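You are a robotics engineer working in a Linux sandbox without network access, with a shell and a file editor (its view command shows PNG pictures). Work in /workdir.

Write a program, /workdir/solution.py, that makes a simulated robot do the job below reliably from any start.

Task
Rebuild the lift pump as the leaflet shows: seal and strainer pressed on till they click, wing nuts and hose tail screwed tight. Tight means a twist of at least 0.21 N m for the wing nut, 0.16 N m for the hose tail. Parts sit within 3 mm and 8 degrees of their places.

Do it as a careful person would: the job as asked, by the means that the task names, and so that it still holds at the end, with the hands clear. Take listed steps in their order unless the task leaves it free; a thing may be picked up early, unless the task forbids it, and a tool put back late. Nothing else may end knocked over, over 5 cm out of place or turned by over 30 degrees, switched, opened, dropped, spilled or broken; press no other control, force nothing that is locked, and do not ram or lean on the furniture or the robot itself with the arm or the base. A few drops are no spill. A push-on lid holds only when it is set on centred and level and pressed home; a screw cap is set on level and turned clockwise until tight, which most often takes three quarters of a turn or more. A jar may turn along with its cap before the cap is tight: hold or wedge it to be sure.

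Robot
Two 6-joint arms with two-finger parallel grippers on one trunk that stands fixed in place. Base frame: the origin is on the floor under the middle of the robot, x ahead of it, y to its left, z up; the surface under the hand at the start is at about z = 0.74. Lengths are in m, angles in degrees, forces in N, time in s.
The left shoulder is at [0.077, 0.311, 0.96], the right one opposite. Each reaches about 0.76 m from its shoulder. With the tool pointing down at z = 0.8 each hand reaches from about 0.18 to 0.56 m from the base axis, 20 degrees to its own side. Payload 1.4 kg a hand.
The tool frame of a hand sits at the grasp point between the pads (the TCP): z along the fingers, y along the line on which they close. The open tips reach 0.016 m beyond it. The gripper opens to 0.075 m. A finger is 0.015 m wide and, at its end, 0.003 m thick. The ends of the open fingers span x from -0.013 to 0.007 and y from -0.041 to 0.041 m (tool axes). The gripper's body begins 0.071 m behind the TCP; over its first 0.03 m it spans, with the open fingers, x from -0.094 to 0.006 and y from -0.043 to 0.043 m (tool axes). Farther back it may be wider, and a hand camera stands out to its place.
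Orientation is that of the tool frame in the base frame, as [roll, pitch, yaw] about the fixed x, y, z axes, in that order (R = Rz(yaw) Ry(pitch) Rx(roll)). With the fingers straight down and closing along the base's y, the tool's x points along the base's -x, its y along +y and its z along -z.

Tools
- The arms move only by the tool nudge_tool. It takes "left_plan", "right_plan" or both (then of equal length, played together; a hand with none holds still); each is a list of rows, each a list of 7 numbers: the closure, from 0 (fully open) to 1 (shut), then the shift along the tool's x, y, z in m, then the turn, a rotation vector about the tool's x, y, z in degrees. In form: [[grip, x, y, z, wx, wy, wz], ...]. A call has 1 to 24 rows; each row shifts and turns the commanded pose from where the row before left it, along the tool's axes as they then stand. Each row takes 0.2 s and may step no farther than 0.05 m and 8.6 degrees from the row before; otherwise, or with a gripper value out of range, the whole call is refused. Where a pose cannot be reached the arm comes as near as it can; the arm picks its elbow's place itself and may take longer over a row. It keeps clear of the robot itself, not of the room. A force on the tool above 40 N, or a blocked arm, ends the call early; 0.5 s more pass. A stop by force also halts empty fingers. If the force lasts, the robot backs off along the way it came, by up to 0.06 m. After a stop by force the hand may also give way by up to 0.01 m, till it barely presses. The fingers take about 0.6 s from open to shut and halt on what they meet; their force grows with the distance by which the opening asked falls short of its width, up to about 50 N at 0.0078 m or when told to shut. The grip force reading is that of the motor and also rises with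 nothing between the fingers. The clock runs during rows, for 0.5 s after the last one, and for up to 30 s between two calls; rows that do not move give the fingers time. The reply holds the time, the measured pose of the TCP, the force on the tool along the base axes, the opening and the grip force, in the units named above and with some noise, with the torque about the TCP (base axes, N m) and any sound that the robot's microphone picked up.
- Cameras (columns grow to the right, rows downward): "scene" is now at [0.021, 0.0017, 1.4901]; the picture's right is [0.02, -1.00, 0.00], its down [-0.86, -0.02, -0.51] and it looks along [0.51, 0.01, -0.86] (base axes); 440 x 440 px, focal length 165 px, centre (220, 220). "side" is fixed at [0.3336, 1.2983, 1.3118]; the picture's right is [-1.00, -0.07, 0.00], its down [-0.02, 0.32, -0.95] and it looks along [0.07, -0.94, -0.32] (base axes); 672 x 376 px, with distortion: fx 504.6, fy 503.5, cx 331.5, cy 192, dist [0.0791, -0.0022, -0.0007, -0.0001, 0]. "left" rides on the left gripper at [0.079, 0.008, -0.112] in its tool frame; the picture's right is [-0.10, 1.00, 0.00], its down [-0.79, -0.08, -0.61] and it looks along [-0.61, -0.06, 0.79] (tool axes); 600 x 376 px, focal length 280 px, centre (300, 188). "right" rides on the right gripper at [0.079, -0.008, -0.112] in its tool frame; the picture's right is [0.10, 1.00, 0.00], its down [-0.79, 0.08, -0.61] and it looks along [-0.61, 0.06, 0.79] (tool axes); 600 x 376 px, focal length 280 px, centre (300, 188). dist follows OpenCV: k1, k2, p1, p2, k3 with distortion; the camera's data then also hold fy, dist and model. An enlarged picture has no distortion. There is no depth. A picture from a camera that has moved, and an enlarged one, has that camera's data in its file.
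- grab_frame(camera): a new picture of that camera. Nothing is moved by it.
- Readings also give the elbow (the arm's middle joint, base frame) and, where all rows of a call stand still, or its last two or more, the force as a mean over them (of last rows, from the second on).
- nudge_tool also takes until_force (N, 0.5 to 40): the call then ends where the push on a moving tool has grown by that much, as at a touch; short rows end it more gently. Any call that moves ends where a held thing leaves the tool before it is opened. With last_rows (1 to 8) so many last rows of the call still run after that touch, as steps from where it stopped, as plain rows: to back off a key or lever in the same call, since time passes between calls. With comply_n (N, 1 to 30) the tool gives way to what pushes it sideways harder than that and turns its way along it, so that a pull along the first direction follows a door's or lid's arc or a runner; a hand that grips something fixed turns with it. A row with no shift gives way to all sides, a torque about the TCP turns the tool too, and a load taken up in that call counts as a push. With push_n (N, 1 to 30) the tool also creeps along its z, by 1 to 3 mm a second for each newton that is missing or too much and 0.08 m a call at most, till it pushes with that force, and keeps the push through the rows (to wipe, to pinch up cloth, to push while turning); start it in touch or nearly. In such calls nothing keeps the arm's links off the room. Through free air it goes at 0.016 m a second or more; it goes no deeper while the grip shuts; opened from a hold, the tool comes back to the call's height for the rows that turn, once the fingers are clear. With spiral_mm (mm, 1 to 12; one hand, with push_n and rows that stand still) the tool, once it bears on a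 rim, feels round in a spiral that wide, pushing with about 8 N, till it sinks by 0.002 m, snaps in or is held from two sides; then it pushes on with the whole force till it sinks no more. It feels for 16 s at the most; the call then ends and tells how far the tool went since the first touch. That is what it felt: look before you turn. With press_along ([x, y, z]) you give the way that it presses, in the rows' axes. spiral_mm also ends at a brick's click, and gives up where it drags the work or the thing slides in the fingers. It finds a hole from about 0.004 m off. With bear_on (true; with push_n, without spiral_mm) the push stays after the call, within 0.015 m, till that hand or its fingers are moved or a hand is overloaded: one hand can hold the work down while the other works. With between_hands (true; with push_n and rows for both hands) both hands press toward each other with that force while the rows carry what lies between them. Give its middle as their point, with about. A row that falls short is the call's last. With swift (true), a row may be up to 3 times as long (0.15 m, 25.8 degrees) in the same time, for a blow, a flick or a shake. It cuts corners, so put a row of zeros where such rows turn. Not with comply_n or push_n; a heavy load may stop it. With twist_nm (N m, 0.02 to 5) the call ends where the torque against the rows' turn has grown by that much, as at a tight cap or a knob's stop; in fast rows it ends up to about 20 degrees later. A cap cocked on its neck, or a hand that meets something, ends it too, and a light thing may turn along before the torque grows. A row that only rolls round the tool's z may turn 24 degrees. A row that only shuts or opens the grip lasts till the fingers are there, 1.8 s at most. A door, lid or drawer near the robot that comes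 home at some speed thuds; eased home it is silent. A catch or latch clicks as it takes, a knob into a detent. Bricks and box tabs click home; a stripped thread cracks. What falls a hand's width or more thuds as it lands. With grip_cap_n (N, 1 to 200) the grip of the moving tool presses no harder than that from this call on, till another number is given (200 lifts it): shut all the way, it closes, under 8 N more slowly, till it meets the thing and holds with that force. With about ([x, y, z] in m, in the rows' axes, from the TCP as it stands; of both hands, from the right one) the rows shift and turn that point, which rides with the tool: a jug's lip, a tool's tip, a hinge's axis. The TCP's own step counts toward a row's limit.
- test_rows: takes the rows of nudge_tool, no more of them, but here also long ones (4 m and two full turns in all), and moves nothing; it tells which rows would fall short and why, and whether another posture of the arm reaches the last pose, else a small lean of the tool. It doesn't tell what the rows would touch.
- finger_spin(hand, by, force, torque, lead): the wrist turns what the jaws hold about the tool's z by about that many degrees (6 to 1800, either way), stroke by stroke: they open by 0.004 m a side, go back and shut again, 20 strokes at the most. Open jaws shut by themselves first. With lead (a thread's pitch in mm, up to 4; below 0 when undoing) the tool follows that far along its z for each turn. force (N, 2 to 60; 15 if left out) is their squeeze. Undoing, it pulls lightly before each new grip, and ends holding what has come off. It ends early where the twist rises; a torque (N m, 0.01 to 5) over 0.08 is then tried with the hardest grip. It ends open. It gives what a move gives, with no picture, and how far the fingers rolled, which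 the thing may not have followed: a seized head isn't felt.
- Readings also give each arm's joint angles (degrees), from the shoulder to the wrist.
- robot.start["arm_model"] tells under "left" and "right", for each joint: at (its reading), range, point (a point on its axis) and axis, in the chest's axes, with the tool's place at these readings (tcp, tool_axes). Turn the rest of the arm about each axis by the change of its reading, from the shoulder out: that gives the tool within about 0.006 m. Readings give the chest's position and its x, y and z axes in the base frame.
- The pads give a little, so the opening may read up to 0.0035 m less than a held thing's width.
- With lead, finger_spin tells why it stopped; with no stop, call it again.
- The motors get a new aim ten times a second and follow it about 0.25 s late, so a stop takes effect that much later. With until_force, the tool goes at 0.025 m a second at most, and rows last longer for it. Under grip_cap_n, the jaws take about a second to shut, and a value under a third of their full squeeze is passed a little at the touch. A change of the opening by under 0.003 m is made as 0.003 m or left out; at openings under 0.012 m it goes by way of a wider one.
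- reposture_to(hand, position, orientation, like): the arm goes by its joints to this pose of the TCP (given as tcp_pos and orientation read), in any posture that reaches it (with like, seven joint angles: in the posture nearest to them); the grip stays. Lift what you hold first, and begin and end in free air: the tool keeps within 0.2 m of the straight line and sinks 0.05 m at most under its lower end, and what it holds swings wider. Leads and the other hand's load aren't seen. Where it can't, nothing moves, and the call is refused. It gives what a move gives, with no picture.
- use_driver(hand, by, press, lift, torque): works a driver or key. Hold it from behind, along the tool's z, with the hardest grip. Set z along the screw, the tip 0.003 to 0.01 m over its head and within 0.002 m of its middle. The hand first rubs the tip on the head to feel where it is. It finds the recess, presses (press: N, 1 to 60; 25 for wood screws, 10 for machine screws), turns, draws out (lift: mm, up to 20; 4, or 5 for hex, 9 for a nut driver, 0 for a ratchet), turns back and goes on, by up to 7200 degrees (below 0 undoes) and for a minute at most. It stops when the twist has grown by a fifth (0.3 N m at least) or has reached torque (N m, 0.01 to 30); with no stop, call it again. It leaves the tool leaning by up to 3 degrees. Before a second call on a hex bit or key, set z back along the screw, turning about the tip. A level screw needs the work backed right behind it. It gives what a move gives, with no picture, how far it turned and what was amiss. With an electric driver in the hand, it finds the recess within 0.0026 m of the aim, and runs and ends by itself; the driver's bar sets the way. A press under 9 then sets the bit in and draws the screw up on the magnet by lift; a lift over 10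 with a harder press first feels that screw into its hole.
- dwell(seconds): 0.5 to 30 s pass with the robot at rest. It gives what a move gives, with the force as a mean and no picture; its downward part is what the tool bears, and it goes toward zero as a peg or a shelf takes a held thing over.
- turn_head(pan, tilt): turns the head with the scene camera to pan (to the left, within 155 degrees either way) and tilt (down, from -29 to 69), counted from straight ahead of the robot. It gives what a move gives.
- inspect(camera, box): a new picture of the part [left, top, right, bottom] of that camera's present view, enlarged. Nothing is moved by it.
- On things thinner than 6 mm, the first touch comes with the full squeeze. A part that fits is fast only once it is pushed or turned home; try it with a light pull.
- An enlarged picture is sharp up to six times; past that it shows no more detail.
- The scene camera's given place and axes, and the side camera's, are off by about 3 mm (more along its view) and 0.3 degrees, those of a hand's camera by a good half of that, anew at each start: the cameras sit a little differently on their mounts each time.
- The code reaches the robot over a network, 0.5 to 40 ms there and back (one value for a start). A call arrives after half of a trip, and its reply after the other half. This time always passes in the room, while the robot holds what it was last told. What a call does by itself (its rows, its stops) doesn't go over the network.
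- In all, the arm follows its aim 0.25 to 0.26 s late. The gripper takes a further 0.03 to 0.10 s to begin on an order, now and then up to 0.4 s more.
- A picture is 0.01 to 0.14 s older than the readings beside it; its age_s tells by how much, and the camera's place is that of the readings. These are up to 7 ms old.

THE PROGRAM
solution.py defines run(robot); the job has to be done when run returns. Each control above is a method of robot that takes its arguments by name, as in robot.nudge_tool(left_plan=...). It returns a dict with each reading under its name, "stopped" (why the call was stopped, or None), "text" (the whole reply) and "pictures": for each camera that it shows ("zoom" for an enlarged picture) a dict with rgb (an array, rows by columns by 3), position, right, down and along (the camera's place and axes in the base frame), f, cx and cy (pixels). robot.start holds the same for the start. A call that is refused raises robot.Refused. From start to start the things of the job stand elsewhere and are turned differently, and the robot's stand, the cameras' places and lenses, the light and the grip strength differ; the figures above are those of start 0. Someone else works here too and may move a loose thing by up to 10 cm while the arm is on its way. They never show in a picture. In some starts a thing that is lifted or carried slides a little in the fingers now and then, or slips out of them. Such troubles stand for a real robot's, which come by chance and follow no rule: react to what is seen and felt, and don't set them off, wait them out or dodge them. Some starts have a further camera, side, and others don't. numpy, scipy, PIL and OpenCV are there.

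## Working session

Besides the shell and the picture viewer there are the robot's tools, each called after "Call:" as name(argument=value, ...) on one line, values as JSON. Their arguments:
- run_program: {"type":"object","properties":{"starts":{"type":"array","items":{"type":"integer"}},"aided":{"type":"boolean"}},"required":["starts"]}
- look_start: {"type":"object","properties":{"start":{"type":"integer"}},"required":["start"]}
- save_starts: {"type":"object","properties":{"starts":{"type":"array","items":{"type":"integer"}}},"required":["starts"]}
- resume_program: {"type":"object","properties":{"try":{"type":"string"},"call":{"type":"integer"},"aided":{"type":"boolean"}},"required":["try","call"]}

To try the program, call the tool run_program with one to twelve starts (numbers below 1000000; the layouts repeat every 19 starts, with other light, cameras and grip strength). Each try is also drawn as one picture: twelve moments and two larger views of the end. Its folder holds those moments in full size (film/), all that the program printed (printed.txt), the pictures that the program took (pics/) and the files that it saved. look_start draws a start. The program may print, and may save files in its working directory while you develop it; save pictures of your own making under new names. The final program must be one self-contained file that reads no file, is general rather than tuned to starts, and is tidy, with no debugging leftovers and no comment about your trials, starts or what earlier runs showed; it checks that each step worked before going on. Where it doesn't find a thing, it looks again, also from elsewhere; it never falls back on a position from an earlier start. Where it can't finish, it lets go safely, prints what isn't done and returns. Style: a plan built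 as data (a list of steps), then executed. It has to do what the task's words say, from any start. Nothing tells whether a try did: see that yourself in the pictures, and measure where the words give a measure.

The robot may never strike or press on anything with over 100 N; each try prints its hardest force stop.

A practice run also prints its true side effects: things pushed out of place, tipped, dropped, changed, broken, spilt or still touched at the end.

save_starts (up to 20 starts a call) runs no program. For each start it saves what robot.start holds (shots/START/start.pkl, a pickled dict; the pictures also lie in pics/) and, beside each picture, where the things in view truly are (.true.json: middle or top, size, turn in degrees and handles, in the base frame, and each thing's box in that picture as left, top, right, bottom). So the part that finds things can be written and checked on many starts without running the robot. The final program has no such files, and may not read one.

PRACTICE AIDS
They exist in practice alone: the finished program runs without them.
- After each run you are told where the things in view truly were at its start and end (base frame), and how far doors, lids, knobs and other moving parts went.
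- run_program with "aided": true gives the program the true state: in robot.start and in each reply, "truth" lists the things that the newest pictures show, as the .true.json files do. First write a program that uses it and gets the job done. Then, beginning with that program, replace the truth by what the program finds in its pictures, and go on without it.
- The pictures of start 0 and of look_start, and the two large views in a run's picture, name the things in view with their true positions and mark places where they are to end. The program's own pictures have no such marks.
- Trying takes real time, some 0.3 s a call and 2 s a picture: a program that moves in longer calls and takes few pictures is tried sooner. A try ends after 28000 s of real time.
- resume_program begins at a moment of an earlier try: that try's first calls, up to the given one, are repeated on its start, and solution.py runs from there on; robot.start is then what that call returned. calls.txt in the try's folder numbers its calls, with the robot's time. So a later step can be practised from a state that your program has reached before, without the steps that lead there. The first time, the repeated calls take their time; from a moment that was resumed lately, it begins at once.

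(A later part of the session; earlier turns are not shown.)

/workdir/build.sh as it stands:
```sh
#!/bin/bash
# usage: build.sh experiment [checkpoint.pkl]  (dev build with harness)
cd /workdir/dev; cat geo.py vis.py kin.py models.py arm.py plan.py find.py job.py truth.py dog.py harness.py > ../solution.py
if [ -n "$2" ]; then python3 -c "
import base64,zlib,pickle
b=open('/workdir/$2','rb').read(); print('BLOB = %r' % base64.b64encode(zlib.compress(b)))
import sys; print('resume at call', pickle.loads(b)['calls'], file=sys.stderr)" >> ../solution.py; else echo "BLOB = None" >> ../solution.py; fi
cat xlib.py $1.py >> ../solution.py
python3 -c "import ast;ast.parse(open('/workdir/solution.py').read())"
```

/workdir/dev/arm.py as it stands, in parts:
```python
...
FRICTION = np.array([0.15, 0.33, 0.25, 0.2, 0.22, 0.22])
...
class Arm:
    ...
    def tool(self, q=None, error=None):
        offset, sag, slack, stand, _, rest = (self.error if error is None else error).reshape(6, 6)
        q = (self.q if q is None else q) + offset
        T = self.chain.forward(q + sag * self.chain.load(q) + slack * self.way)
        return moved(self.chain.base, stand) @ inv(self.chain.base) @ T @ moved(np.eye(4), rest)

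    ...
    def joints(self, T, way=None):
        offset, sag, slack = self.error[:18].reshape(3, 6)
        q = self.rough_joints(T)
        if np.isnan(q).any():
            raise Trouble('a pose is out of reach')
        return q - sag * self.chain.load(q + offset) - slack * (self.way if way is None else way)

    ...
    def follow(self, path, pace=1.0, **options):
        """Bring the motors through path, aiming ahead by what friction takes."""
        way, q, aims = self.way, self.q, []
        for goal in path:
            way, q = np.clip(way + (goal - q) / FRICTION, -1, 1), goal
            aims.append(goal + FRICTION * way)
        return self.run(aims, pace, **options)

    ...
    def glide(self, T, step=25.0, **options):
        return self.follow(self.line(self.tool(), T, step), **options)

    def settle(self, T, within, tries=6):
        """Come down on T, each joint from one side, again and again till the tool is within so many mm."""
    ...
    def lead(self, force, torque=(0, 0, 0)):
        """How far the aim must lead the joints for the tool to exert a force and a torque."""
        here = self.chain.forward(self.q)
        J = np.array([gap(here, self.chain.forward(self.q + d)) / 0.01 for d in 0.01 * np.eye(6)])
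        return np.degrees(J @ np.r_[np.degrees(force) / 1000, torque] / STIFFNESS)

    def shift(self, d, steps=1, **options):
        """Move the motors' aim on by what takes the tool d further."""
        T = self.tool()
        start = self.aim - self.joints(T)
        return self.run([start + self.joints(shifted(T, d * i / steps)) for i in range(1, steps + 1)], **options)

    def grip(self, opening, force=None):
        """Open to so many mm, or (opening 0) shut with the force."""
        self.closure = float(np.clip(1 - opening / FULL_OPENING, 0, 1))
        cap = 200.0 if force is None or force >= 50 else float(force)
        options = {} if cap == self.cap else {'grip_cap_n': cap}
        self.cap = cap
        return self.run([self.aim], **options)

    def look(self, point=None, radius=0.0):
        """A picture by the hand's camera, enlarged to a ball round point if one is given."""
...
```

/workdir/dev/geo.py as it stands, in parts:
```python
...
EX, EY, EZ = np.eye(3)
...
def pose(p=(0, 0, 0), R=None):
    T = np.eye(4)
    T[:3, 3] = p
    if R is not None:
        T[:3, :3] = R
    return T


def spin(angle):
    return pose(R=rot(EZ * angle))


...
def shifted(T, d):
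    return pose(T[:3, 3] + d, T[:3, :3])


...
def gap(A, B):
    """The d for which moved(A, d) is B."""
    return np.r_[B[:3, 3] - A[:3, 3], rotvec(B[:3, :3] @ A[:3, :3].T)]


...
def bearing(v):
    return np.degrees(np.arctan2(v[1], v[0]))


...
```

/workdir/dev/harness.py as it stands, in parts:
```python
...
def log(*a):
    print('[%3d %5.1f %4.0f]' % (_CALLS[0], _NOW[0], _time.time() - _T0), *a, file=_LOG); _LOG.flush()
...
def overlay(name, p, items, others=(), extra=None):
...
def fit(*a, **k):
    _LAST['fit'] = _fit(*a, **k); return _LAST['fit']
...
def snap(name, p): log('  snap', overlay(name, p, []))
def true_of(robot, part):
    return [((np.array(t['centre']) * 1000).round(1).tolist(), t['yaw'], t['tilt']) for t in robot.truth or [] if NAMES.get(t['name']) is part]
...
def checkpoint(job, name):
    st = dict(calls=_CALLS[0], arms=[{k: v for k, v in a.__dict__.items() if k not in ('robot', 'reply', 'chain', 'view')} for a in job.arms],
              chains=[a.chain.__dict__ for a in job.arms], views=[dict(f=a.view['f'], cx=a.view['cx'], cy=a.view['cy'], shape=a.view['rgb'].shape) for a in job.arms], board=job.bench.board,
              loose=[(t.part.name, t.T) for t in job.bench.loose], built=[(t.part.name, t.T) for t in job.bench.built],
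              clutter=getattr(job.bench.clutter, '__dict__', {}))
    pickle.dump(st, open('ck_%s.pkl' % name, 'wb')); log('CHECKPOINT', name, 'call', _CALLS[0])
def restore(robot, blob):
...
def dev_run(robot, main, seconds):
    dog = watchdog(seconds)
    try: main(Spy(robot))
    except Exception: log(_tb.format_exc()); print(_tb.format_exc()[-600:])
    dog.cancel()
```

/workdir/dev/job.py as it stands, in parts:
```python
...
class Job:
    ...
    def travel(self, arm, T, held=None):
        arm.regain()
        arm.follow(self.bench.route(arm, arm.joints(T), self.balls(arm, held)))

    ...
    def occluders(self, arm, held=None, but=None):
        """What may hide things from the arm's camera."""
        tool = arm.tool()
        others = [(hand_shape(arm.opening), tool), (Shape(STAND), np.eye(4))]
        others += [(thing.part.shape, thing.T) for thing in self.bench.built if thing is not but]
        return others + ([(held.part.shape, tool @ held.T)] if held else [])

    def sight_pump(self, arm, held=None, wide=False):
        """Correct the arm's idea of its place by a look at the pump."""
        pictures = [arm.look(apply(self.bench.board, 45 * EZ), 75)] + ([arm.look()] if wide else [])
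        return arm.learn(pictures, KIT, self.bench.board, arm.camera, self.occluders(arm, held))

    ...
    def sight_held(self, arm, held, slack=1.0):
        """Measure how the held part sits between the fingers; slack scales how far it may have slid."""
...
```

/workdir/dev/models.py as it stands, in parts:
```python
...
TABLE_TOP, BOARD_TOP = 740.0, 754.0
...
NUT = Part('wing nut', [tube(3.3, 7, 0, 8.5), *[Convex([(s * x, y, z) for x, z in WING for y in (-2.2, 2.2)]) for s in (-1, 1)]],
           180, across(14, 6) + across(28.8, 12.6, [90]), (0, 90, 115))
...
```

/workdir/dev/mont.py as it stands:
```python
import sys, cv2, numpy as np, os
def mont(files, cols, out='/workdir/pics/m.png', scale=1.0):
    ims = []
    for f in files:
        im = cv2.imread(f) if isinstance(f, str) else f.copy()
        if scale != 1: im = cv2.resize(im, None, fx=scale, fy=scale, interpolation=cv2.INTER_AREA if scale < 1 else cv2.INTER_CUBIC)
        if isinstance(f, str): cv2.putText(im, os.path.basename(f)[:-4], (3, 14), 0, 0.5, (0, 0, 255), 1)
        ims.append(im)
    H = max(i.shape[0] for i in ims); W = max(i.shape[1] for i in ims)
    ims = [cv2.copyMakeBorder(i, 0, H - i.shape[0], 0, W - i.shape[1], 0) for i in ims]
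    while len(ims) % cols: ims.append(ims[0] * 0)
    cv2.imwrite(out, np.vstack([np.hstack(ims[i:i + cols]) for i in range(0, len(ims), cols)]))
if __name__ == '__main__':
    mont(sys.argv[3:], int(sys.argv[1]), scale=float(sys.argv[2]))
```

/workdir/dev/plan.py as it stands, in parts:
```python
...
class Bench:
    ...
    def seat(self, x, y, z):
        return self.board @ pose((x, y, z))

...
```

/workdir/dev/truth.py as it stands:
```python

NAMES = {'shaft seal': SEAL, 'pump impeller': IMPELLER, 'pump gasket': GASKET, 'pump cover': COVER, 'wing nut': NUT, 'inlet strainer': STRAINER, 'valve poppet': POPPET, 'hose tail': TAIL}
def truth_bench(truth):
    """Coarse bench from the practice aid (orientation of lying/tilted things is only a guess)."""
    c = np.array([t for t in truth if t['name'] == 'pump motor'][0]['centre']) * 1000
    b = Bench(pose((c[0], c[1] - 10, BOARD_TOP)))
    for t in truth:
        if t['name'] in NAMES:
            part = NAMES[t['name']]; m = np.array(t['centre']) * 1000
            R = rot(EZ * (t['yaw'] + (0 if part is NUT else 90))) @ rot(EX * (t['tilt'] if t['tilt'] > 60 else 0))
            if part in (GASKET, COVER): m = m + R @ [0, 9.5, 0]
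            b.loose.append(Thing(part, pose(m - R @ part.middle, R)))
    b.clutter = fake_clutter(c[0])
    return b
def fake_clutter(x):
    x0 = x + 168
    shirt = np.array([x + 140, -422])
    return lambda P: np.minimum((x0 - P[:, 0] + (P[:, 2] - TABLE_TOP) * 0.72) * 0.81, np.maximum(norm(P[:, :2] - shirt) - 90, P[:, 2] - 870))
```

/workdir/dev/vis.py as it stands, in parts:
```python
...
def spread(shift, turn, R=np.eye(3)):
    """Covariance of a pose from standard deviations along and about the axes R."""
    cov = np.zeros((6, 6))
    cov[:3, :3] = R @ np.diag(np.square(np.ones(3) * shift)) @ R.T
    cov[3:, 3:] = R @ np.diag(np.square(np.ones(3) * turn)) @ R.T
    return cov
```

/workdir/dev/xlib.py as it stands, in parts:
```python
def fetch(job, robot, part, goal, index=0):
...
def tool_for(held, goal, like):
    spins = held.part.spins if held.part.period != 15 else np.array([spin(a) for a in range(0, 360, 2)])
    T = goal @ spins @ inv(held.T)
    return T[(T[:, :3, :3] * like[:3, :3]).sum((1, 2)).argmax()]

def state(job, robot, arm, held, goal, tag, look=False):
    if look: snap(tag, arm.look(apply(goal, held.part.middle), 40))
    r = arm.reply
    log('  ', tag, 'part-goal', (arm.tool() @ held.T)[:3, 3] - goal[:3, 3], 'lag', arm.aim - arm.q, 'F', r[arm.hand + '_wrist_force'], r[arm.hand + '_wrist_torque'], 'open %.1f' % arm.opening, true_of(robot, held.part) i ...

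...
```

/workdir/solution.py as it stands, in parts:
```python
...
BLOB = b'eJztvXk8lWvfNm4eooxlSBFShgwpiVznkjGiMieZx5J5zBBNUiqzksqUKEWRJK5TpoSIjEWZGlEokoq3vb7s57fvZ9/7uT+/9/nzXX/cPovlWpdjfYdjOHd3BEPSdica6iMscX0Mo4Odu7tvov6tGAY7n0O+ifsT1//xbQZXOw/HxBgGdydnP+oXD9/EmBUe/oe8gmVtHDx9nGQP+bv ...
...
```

```bash
cd /workdir/runs/014_start6; cut -c1-250 log.txt; python3 ../../dev/mont.py 3 0.7 $(ls o*held*.png o*down.png o*left.png o*sightcover.png| head -12)
```

```text
[174 154.7    7] PLAN gasket left p [391.9 215.5 778.8] yaw -30 tilt -0 -> p [356.9  42.  836.5] yaw -30 tilt -0 16 2.5
[176 156.6    8]  sight gasket True share 0.72 [-0.57  0.74 -0.18  0.11  0.2  -0.21] mid [429.44 194.24 763.82] tilt 0 o001_sightgasket
[176 156.6    8]   truth [([430.0, 184.0, 764.0], -90.0, 0)]
[181 165.1   17]  sight gasket True share 0.55 [ 1.1   1.56 -0.02 -0.26 -0.3   0.18] mid [430.53 195.8  763.8 ] tilt 0 o002_sightgasket
[184 167.1   21]  held gasket True share 0.60 [-0.51  1.2   0.31  0.13 -0.32 -1.7 ] at [-44.51   1.2   16.81] open 13.2 o003_heldgasket
[184 167.1   21]   truth [([431.0, 184.0, 809.0], -88.0, 0)] est [430.52 196.21 809.37]
[186 169.1   26]  learn left True [-0.29 -0.36  0.04 -0.01  0.   -0.04] mount [ 0.64  0.88 -2.27] o004_learn
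[187 169.1   27]  held gasket True share 0.58 [ 0.01 -0.1   0.08 -0.06 -0.05  0.12] at [-44.49   1.11  16.88] open 13.2 o005_heldgasket
[189 170.2   29]  learn left True [ 0.19  0.16  0.17  0.01 -0.03  0.02] mount [ 0.63  0.88 -2.26] o006_learn
[195 179.5   44]   settle [ 0.28  0.65  0.57 -0.01 -0.04  0.05] [ 0.07  0.21 -0.35 -0.09 -0.01 -0.09]
[196 179.5   45]  learn left True [ 0.13  0.13  0.05  0.03 -0.02  0.  ] mount [ 0.63  0.88 -2.26] o007_learn
[197 179.5   46]   snap o008_above
[197 179.5   46]    above part-goal [ 0.43  0.19 20.76] lag [ 0.12  0.44 -0.08 -0.07  0.16  0.02] F [0.2, 0.4, 1.2] [0.04, 0.01, 0.01] open 13.0 [([395.0, 9.0, 842.0], -91.0, 1)]
[198 181.1   48]    entered part-goal [ 0.17  0.27 15.26] lag [ 0.15  0.45  0.01 -0.24  0.19  0.03] F [0.3, 0.0, 0.4] [0.06, 0.0, 0.05] open 13.0 
[200 182.8   52]   snap o009_down
[200 182.8   52]    down part-goal [0.41 0.29 3.69] lag [ 0.13  0.44  0.06 -0.27  0.2   0.06] F [0.8, -1.2, 1.2] [0.03, 0.03, 0.03] open 13.0 [([395.0, 9.0, 825.0], -91.0, 1)]
[203 184.7   55]  learn left True [ 0.74 -0.07  0.31 -0.05 -0.1   0.03] mount [ 0.63  0.87 -2.26] o010_learn
[204 184.7   56]   left at [ 0.11  0.09 66.22] 0.6741681980768396 o011_left [([395.0, 9.0, 822.0], -91.0, 0)]
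[204 184.7   56] CHECKPOINT gasket call 204
[206 188.3   58] PLAN cover right p [ 358.4 -281.   778.2] yaw -11 tilt 20 -> p [392.6  15.9 851.5] yaw 60 tilt 20 27.8 5
[208 189.8   60]  sight cover True share 0.45 [  2.17   2.44   2.14  10.33 -19.04 119.7 ] mid [ 365.08 -283.07  763.57] tilt 18 o012_sightcover
[208 189.8   60]   truth [([354.0, -286.0, 761.0], -160.0, 18)]
[209 191.0   61] PLAN cover right p [ 361.4 -285.2  779.9] yaw -42 tilt 9 -> p [390.9  17.6 851.5] yaw 30 tilt 20 27.8 5
[211 192.5   62]  sight cover True share 0.60 [-0.14  0.32  0.37  0.27 -0.03  0.57] mid [ 364.98 -282.8   763.92] tilt 18 o013_sightcover
[211 192.5   62]   truth [([354.0, -286.0, 761.0], -160.0, 18)]
[214 195.1   66]  sight cover True share 0.54 [ 0.21 -0.07  0.06 -0.28 -0.17  0.17] mid [ 365.17 -282.82  764.  ] tilt 18 o014_sightcover
[217 197.1   72]  held cover True share 0.52 [-1.67  0.15 -0.57 -1.21 -0.2  -3.37] at [ 3.49  0.15 27.35] open 26.8 o015_heldcover
[217 197.1   72]   truth [([354.0, -287.0, 808.0], -157.0, 18)] est [ 365.09 -283.89  810.28]
[219 200.0   77]  learn right True [-0.58  0.53 -0.17  0.05  0.03  0.05] mount [-1.76  2.32  0.93] o016_learn
[220 200.0   78]  held cover True share 0.60 [ 0.03 -0.05 -0.03 -0.12  0.02 -0.09] at [ 3.53  0.1  27.31] open 26.8 o017_heldcover
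[222 201.0   79]  learn right True [-0.39  0.34  0.02  0.01  0.03  0.05] mount [-1.76  2.32  0.91] o018_learn
[225 205.8   86]   settle [-0.16  0.28 -0.42  0.12 -0.06  0.16] [ 0.    0.04 -0.25  0.16 -0.02 -0.07]
[226 205.8   87]  learn right False [0. 0. 0. 0. 0. 0.] mount [-1.76  2.32  0.91] o019_learn
[227 205.8   87]   snap o020_above
[227 205.8   87]    above part-goal [-0.51  0.05 18.39] lag [ 0.1   0.44 -0.12 -0.3   0.23  0.03] F [1.2, 1.8, 0.4] [-0.04, 0.05, 0.07] open 26.8 [([395.0, 8.0, 853.0], -90.0, 0)]
[228 207.3   89]    entered part-goal [-0.42  0.26 11.8 ] lag [ 0.06  0.19  0.2  -0.54  0.16 -0.01] F [-0.9, -1.9, 0.1] [0.01, 0.01, 0.0] open 26.8 
[230 209.0   93]   snap o021_down
[230 209.0   93]    down part-goal [-0.1   0.36  0.76] lag [ 0.11  0.69  0.55 -1.19  0.24  0.05] F [-1.0, -0.4, 3.1] [0.07, -0.08, 0.02] open 26.8 [([395.0, 9.0, 836.0], -90.0, 0)]
[232 211.3  104]    press 4 part-goal [-0.9   0.62  0.71] lag [-0.06  1.4   0.99  0.49 -0.17 -0.09] F [1.9, 0.5, 3.7] [0.06, 0.11, 0.01] open 26.8 
[234 213.7  118]    press 8 part-goal [-0.99  0.41 -0.08] lag [-0.04  2.87  1.65  1.47 -0.09  0.03] F [0.3, -1.3, 8.7] [0.04, 0.01, 0.0] open 26.6 
[235 213.7  118]   snap o022_pressed
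[235 213.7  118]    pressed part-goal [-1.12  0.13 -0.67] lag [-0.01  2.92  1.41  1.69 -0.04  0.03] F [0.3, -1.3, 8.7] [0.04, 0.01, 0.0] open 26.6 [([395.0, 9.0, 836.0], -90.0, 0)]
[237 214.8  125]   snap o023_eased
[237 214.8  125]    eased part-goal [-0.24 -0.38  1.07] lag [ 0.09  0.47 -0.3   0.23 -0.05  0.01] F [4.1, 3.8, 0.7] [-0.05, 0.06, -0.04] open 26.6 [([395.0, 9.0, 836.0], -90.0, 0)]
[240 216.8  133]  learn right True [ 0.02 -0.05 -0.1  -0.01 -0.02 -0.01] mount [-1.76  2.32  0.91] o024_learn
[241 216.8  134]   left at [-0.69  0.37 70.08] 0.60532740366381 o025_left [([395.0, 9.0, 836.0], -90.0, 0)]
[241 216.8  134] CHECKPOINT cover call 241
```

View /workdir/pics/m.png

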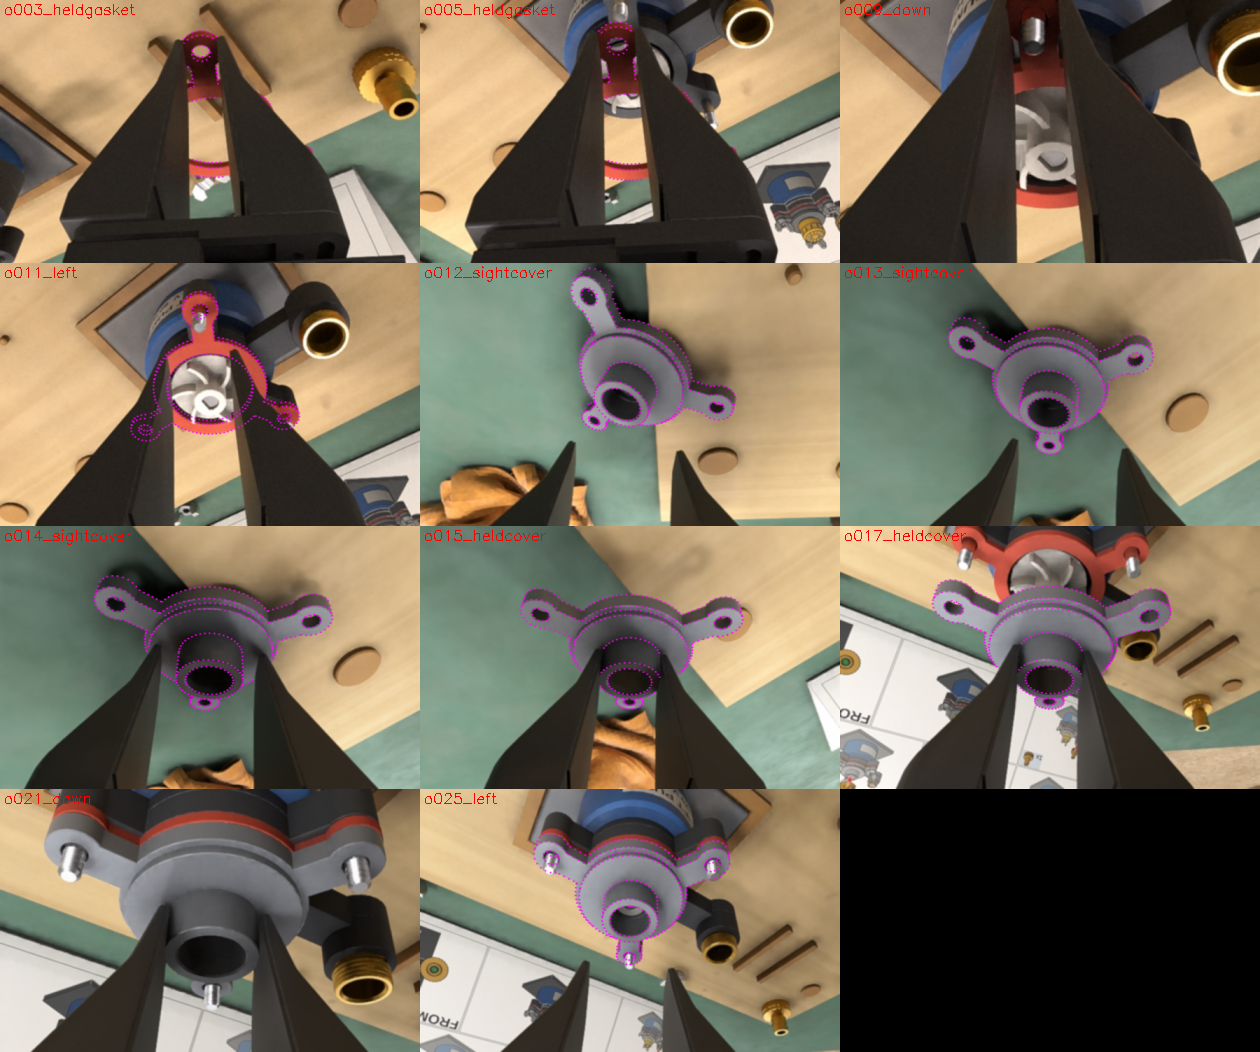

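```bash
cd /workdir
cat >> dev/xlib.py <<'E'
def about(point, a): return pose(point) @ spin(a) @ pose(-point)
def turn(job, robot, arm, axis, T0, angles, force, part, pace=1.0, stop=0.3):
    last = 0
    for a in angles:
        z = arm.tool()[2, 3] - T0[2, 3]
        path = [arm.joints(shifted(about(axis, b) @ T0, z * EZ)) for b in np.linspace(last, a, int(abs(a - last) / 7.5) + 2)[1:]]
        way = np.clip((path[-1] - arm.q) / FRICTION, -1, 1); lead = arm.lead(-force * EZ)
        r = arm.run([q + lead + FRICTION * way for q in path], pace); last = a
        d = gap(about(axis, a) @ T0, arm.tool())
        log('  turn %.0f' % a, 'off', d, 'lag', arm.aim - arm.q, 'F', r[arm.hand + '_wrist_force'], r[arm.hand + '_wrist_torque'], 'open %.1f' % arm.opening, 'z %.1f' % (arm.tool()[2, 3] - BOARD_TOP))
        if abs(r[arm.hand + '_wrist_torque'][2]) > stop or arm.adrift: return True
    return False
E
cat > dev/x6.py <<'E'
def main(robot):
    job = restore(robot, BLOB); L, R = job.arms; bench = job.bench
    bench.built[-1].T = bench.seat(0, 0, 70)
    goal = bench.seat(0, -44, 76.5)
    index = [i for i, t in enumerate([t for t in bench.loose if t.part is NUT]) if t.T[2, 2] > 0.9][0]
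    NUT.grasps = [g for g in NUT.grasps if g.width == 14]
    arm, held, move = fetch(job, robot, NUT, goal, index)
    axis = goal[:3, 3]
    yaw0 = bearing(np.cross(move.end[:3, 1], EZ)); goal = goal @ spin(125 - yaw0); move.end = about(axis, 125 - yaw0) @ move.end
    T = tool_for(held, goal, move.end); entry = 9.2
    job.travel(arm, shifted(T, (entry + 25) * EZ), held)
    job.sight_pump(arm, held); job.sight_held(arm, held)
    T = tool_for(held, goal, move.end)
    arm.glide(shifted(T, (entry + 8) * EZ)); job.sight_pump(arm, held)
    log('  settle', arm.settle(shifted(T, (entry + 2) * EZ), 0.5), arm.trim)
    state(job, robot, arm, held, goal, 'above', True)
    for _ in range(4):
        arm.shift(-3 * EZ, 2); state(job, robot, arm, held, goal, 'down', True)
    checkpoint(job, 'nut_on')
    for stroke in range(12):
        tight = turn(job, robot, arm, axis, T, range(-30, -181, -30), 2, NUT)
        snap('stroke', arm.look(axis + 10 * EZ, 30)); log(true_of(robot, NUT))
        if tight: break
        arm.run([arm.q]); z = arm.tool()[2, 3] - T[2, 3]
        arm.grip(42); arm.follow([arm.joints(shifted(about(axis, b) @ T, (z + 1) * EZ)) for b in range(-165, 1, 15)])
        p = arm.look(axis + 10 * EZ, 30); guess = shifted(goal, z * EZ)
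        r = fit([p], NUT.shape, guess, guess, spread((1, 1, 2), (2, 2, 10)), job.occluders(arm))
        log('  nut', gap(goal, r.T), r.share, overlay('nut', p, [(NUT.shape, r.T)]), true_of(robot, NUT))
        arm.settle(shifted(T, (r.T[2, 3] - goal[2, 3]) * EZ), 1.0, 1); arm.grip(0)
    checkpoint(job, 'nut_tight')
def run(robot): dev_run(robot, main, 900)
E
./build.sh x6 runs/014_start6/ck_cover.pkl
```

```text
resume at call 241
```

Call:
resume_program(try="014_start6", call=241, aided=true)

```text
start 6: the program ran to its end; ended at 217 s after 0 calls; force stops 0; side effects: none; picture: runs/015_start6/film.png
truly, at the start (base frame, m): pump impeller middle [0.32, 0.2, 0.769], turned -90.0 degrees; pump gasket middle [0.43, 0.184, 0.764], turned -90.0 degrees; pump cover middle [0.354, -0.285, 0.762], turned -161.0 degrees; valve poppet middle [0.412, 0.297, 0.773], turned -99.0 degrees; shaft seal middle [0.32, 0.135, 0.765], turned -90.0 degrees; wing nut middle [0.507, 0.136, 0.761], turned 90.0 degrees; wing nut middle [0.533, -0.108, 0.749], turned -89.0 degrees; wing nut middle [0.233, -0.224, 0.747], turned -63.0 degrees; inlet strainer middle [0.239, -0.072, 0.751], turned -6.0 degrees; hose tail middle [0.488, 0.271, 0.772], turned -66.0 degrees; pump motor middle [0.395, 0.03, 0.797], turned -90.0 degrees; lift pump kit board middle [0.395, 0.02, 0.753], turned -90.0 degrees; lift pump leaflet middle [0.666, 0.012, 0.873], turned -91.0 degrees; orange t-shirt middle [0.534, -0.422, 0.777], its own corners (two of the hem, then the upper outer ends) [[0.462, -0.421, 0.741], [0.533, -0.408, 0.742], [0.586, -0.511, 0.741], [0.485, -0.348, 0.742]], the middle of its top edge [0.623, -0.433, 0.745], 18% lying open
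truly, at the end (base frame, m): pump impeller middle [0.395, 0.02, 0.826], turned -92.0 degrees; pump gasket middle [0.395, 0.009, 0.822], turned -90.0 degrees; pump cover middle [0.395, 0.009, 0.836], turned -91.0 degrees; valve poppet middle [0.412, 0.297, 0.773], turned -99.0 degrees; wing nut middle [0.507, 0.138, 0.761], turned 91.0 degrees; wing nut middle [0.533, -0.108, 0.749], turned -89.0 degrees; wing nut middle [0.233, -0.224, 0.747], turned -63.0 degrees; inlet strainer middle [0.239, -0.072, 0.751], turned -6.0 degrees; hose tail middle [0.488, 0.271, 0.772], turned -66.0 degrees; pump motor middle [0.395, 0.03, 0.797], turned -90.0 degrees; lift pump kit board middle [0.395, 0.02, 0.753], turned -90.0 degrees; lift pump leaflet middle [0.666, 0.012, 0.873], turned -91.0 degrees
Traceback (most recent call last):
  File "solution.py", line 1195, in dev_run
    try: main(Spy(robot))
         ~~~~^^^^^^^^^^^^
  File "solution.py", line 1273, in main
    arm, held, move = fetch(job, robot, NUT, goal, index)
                      ~~~~~^^^^^^^^^^^^^^^^^^^^^^^^^^^^^^
  File "solution.py", line 1206, in fetch
    arm = move.arm; job.make_way(arm); arm.grip(approach_opening(move.grasp))
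          ^^^^^^^^
AttributeError: 'NoneType' object has no attribute 'arm'
```

```bash
cd /workdir; sed -i '/NUT.grasps = /d' dev/x6.py; ./build.sh x6 runs/014_start6/ck_cover.pkl
```

```text
resume at call 241
```

Call:
resume_program(try="014_start6", call=241, aided=true)

```text
start 6: the program did not end by itself; ended at 440 s after 162 calls; force stops 0; side effects: pump nut is still touched; picture: runs/016_start6/film.png
truly, at the start (base frame, m): pump impeller middle [0.32, 0.2, 0.769], turned -90.0 degrees; pump gasket middle [0.43, 0.184, 0.764], turned -90.0 degrees; pump cover middle [0.354, -0.285, 0.762], turned -161.0 degrees; valve poppet middle [0.412, 0.297, 0.773], turned -99.0 degrees; shaft seal middle [0.32, 0.135, 0.765], turned -90.0 degrees; wing nut middle [0.507, 0.136, 0.761], turned 90.0 degrees; wing nut middle [0.533, -0.108, 0.749], turned -89.0 degrees; wing nut middle [0.233, -0.224, 0.747], turned -63.0 degrees; inlet strainer middle [0.239, -0.072, 0.751], turned -6.0 degrees; hose tail middle [0.488, 0.271, 0.772], turned -66.0 degrees; pump motor middle [0.395, 0.03, 0.797], turned -90.0 degrees; lift pump kit board middle [0.395, 0.02, 0.753], turned -90.0 degrees; lift pump leaflet middle [0.666, 0.012, 0.873], turned -91.0 degrees; orange t-shirt middle [0.534, -0.422, 0.777], its own corners (two of the hem, then the upper outer ends) [[0.462, -0.421, 0.741], [0.533, -0.408, 0.742], [0.586, -0.511, 0.741], [0.485, -0.348, 0.742]], the middle of its top edge [0.623, -0.433, 0.745], 18% lying open
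truly, at the end (base frame, m): pump gasket middle [0.394, 0.008, 0.822], turned -91.0 degrees; pump cover middle [0.395, 0.009, 0.836], turned -90.0 degrees; valve poppet middle [0.412, 0.297, 0.773], turned -99.0 degrees; wing nut middle [0.507, 0.138, 0.761], turned 91.0 degrees; wing nut middle [0.395, -0.024, 0.842], turned 7.0 degrees; wing nut middle [0.233, -0.224, 0.747], turned -63.0 degrees; inlet strainer middle [0.239, -0.072, 0.751], turned -6.0 degrees; hose tail middle [0.488, 0.271, 0.772], turned -66.0 degrees; pump motor middle [0.395, 0.03, 0.797], turned -90.0 degrees; lift pump kit board middle [0.395, 0.02, 0.753], turned -90.0 degrees; lift pump leaflet middle [0.666, 0.012, 0.873], turned -91.0 degrees; orange t-shirt middle [0.534, -0.422, 0.777], its own corners (two of the hem, then the upper outer ends) [[0.462, -0.421, 0.741], [0.533, -0.408, 0.742], [0.586, -0.511, 0.741], [0.485, -0.348, 0.742]], the middle of its top edge [0.623, -0.433, 0.745], 18% lying open
WATCHDOG
```

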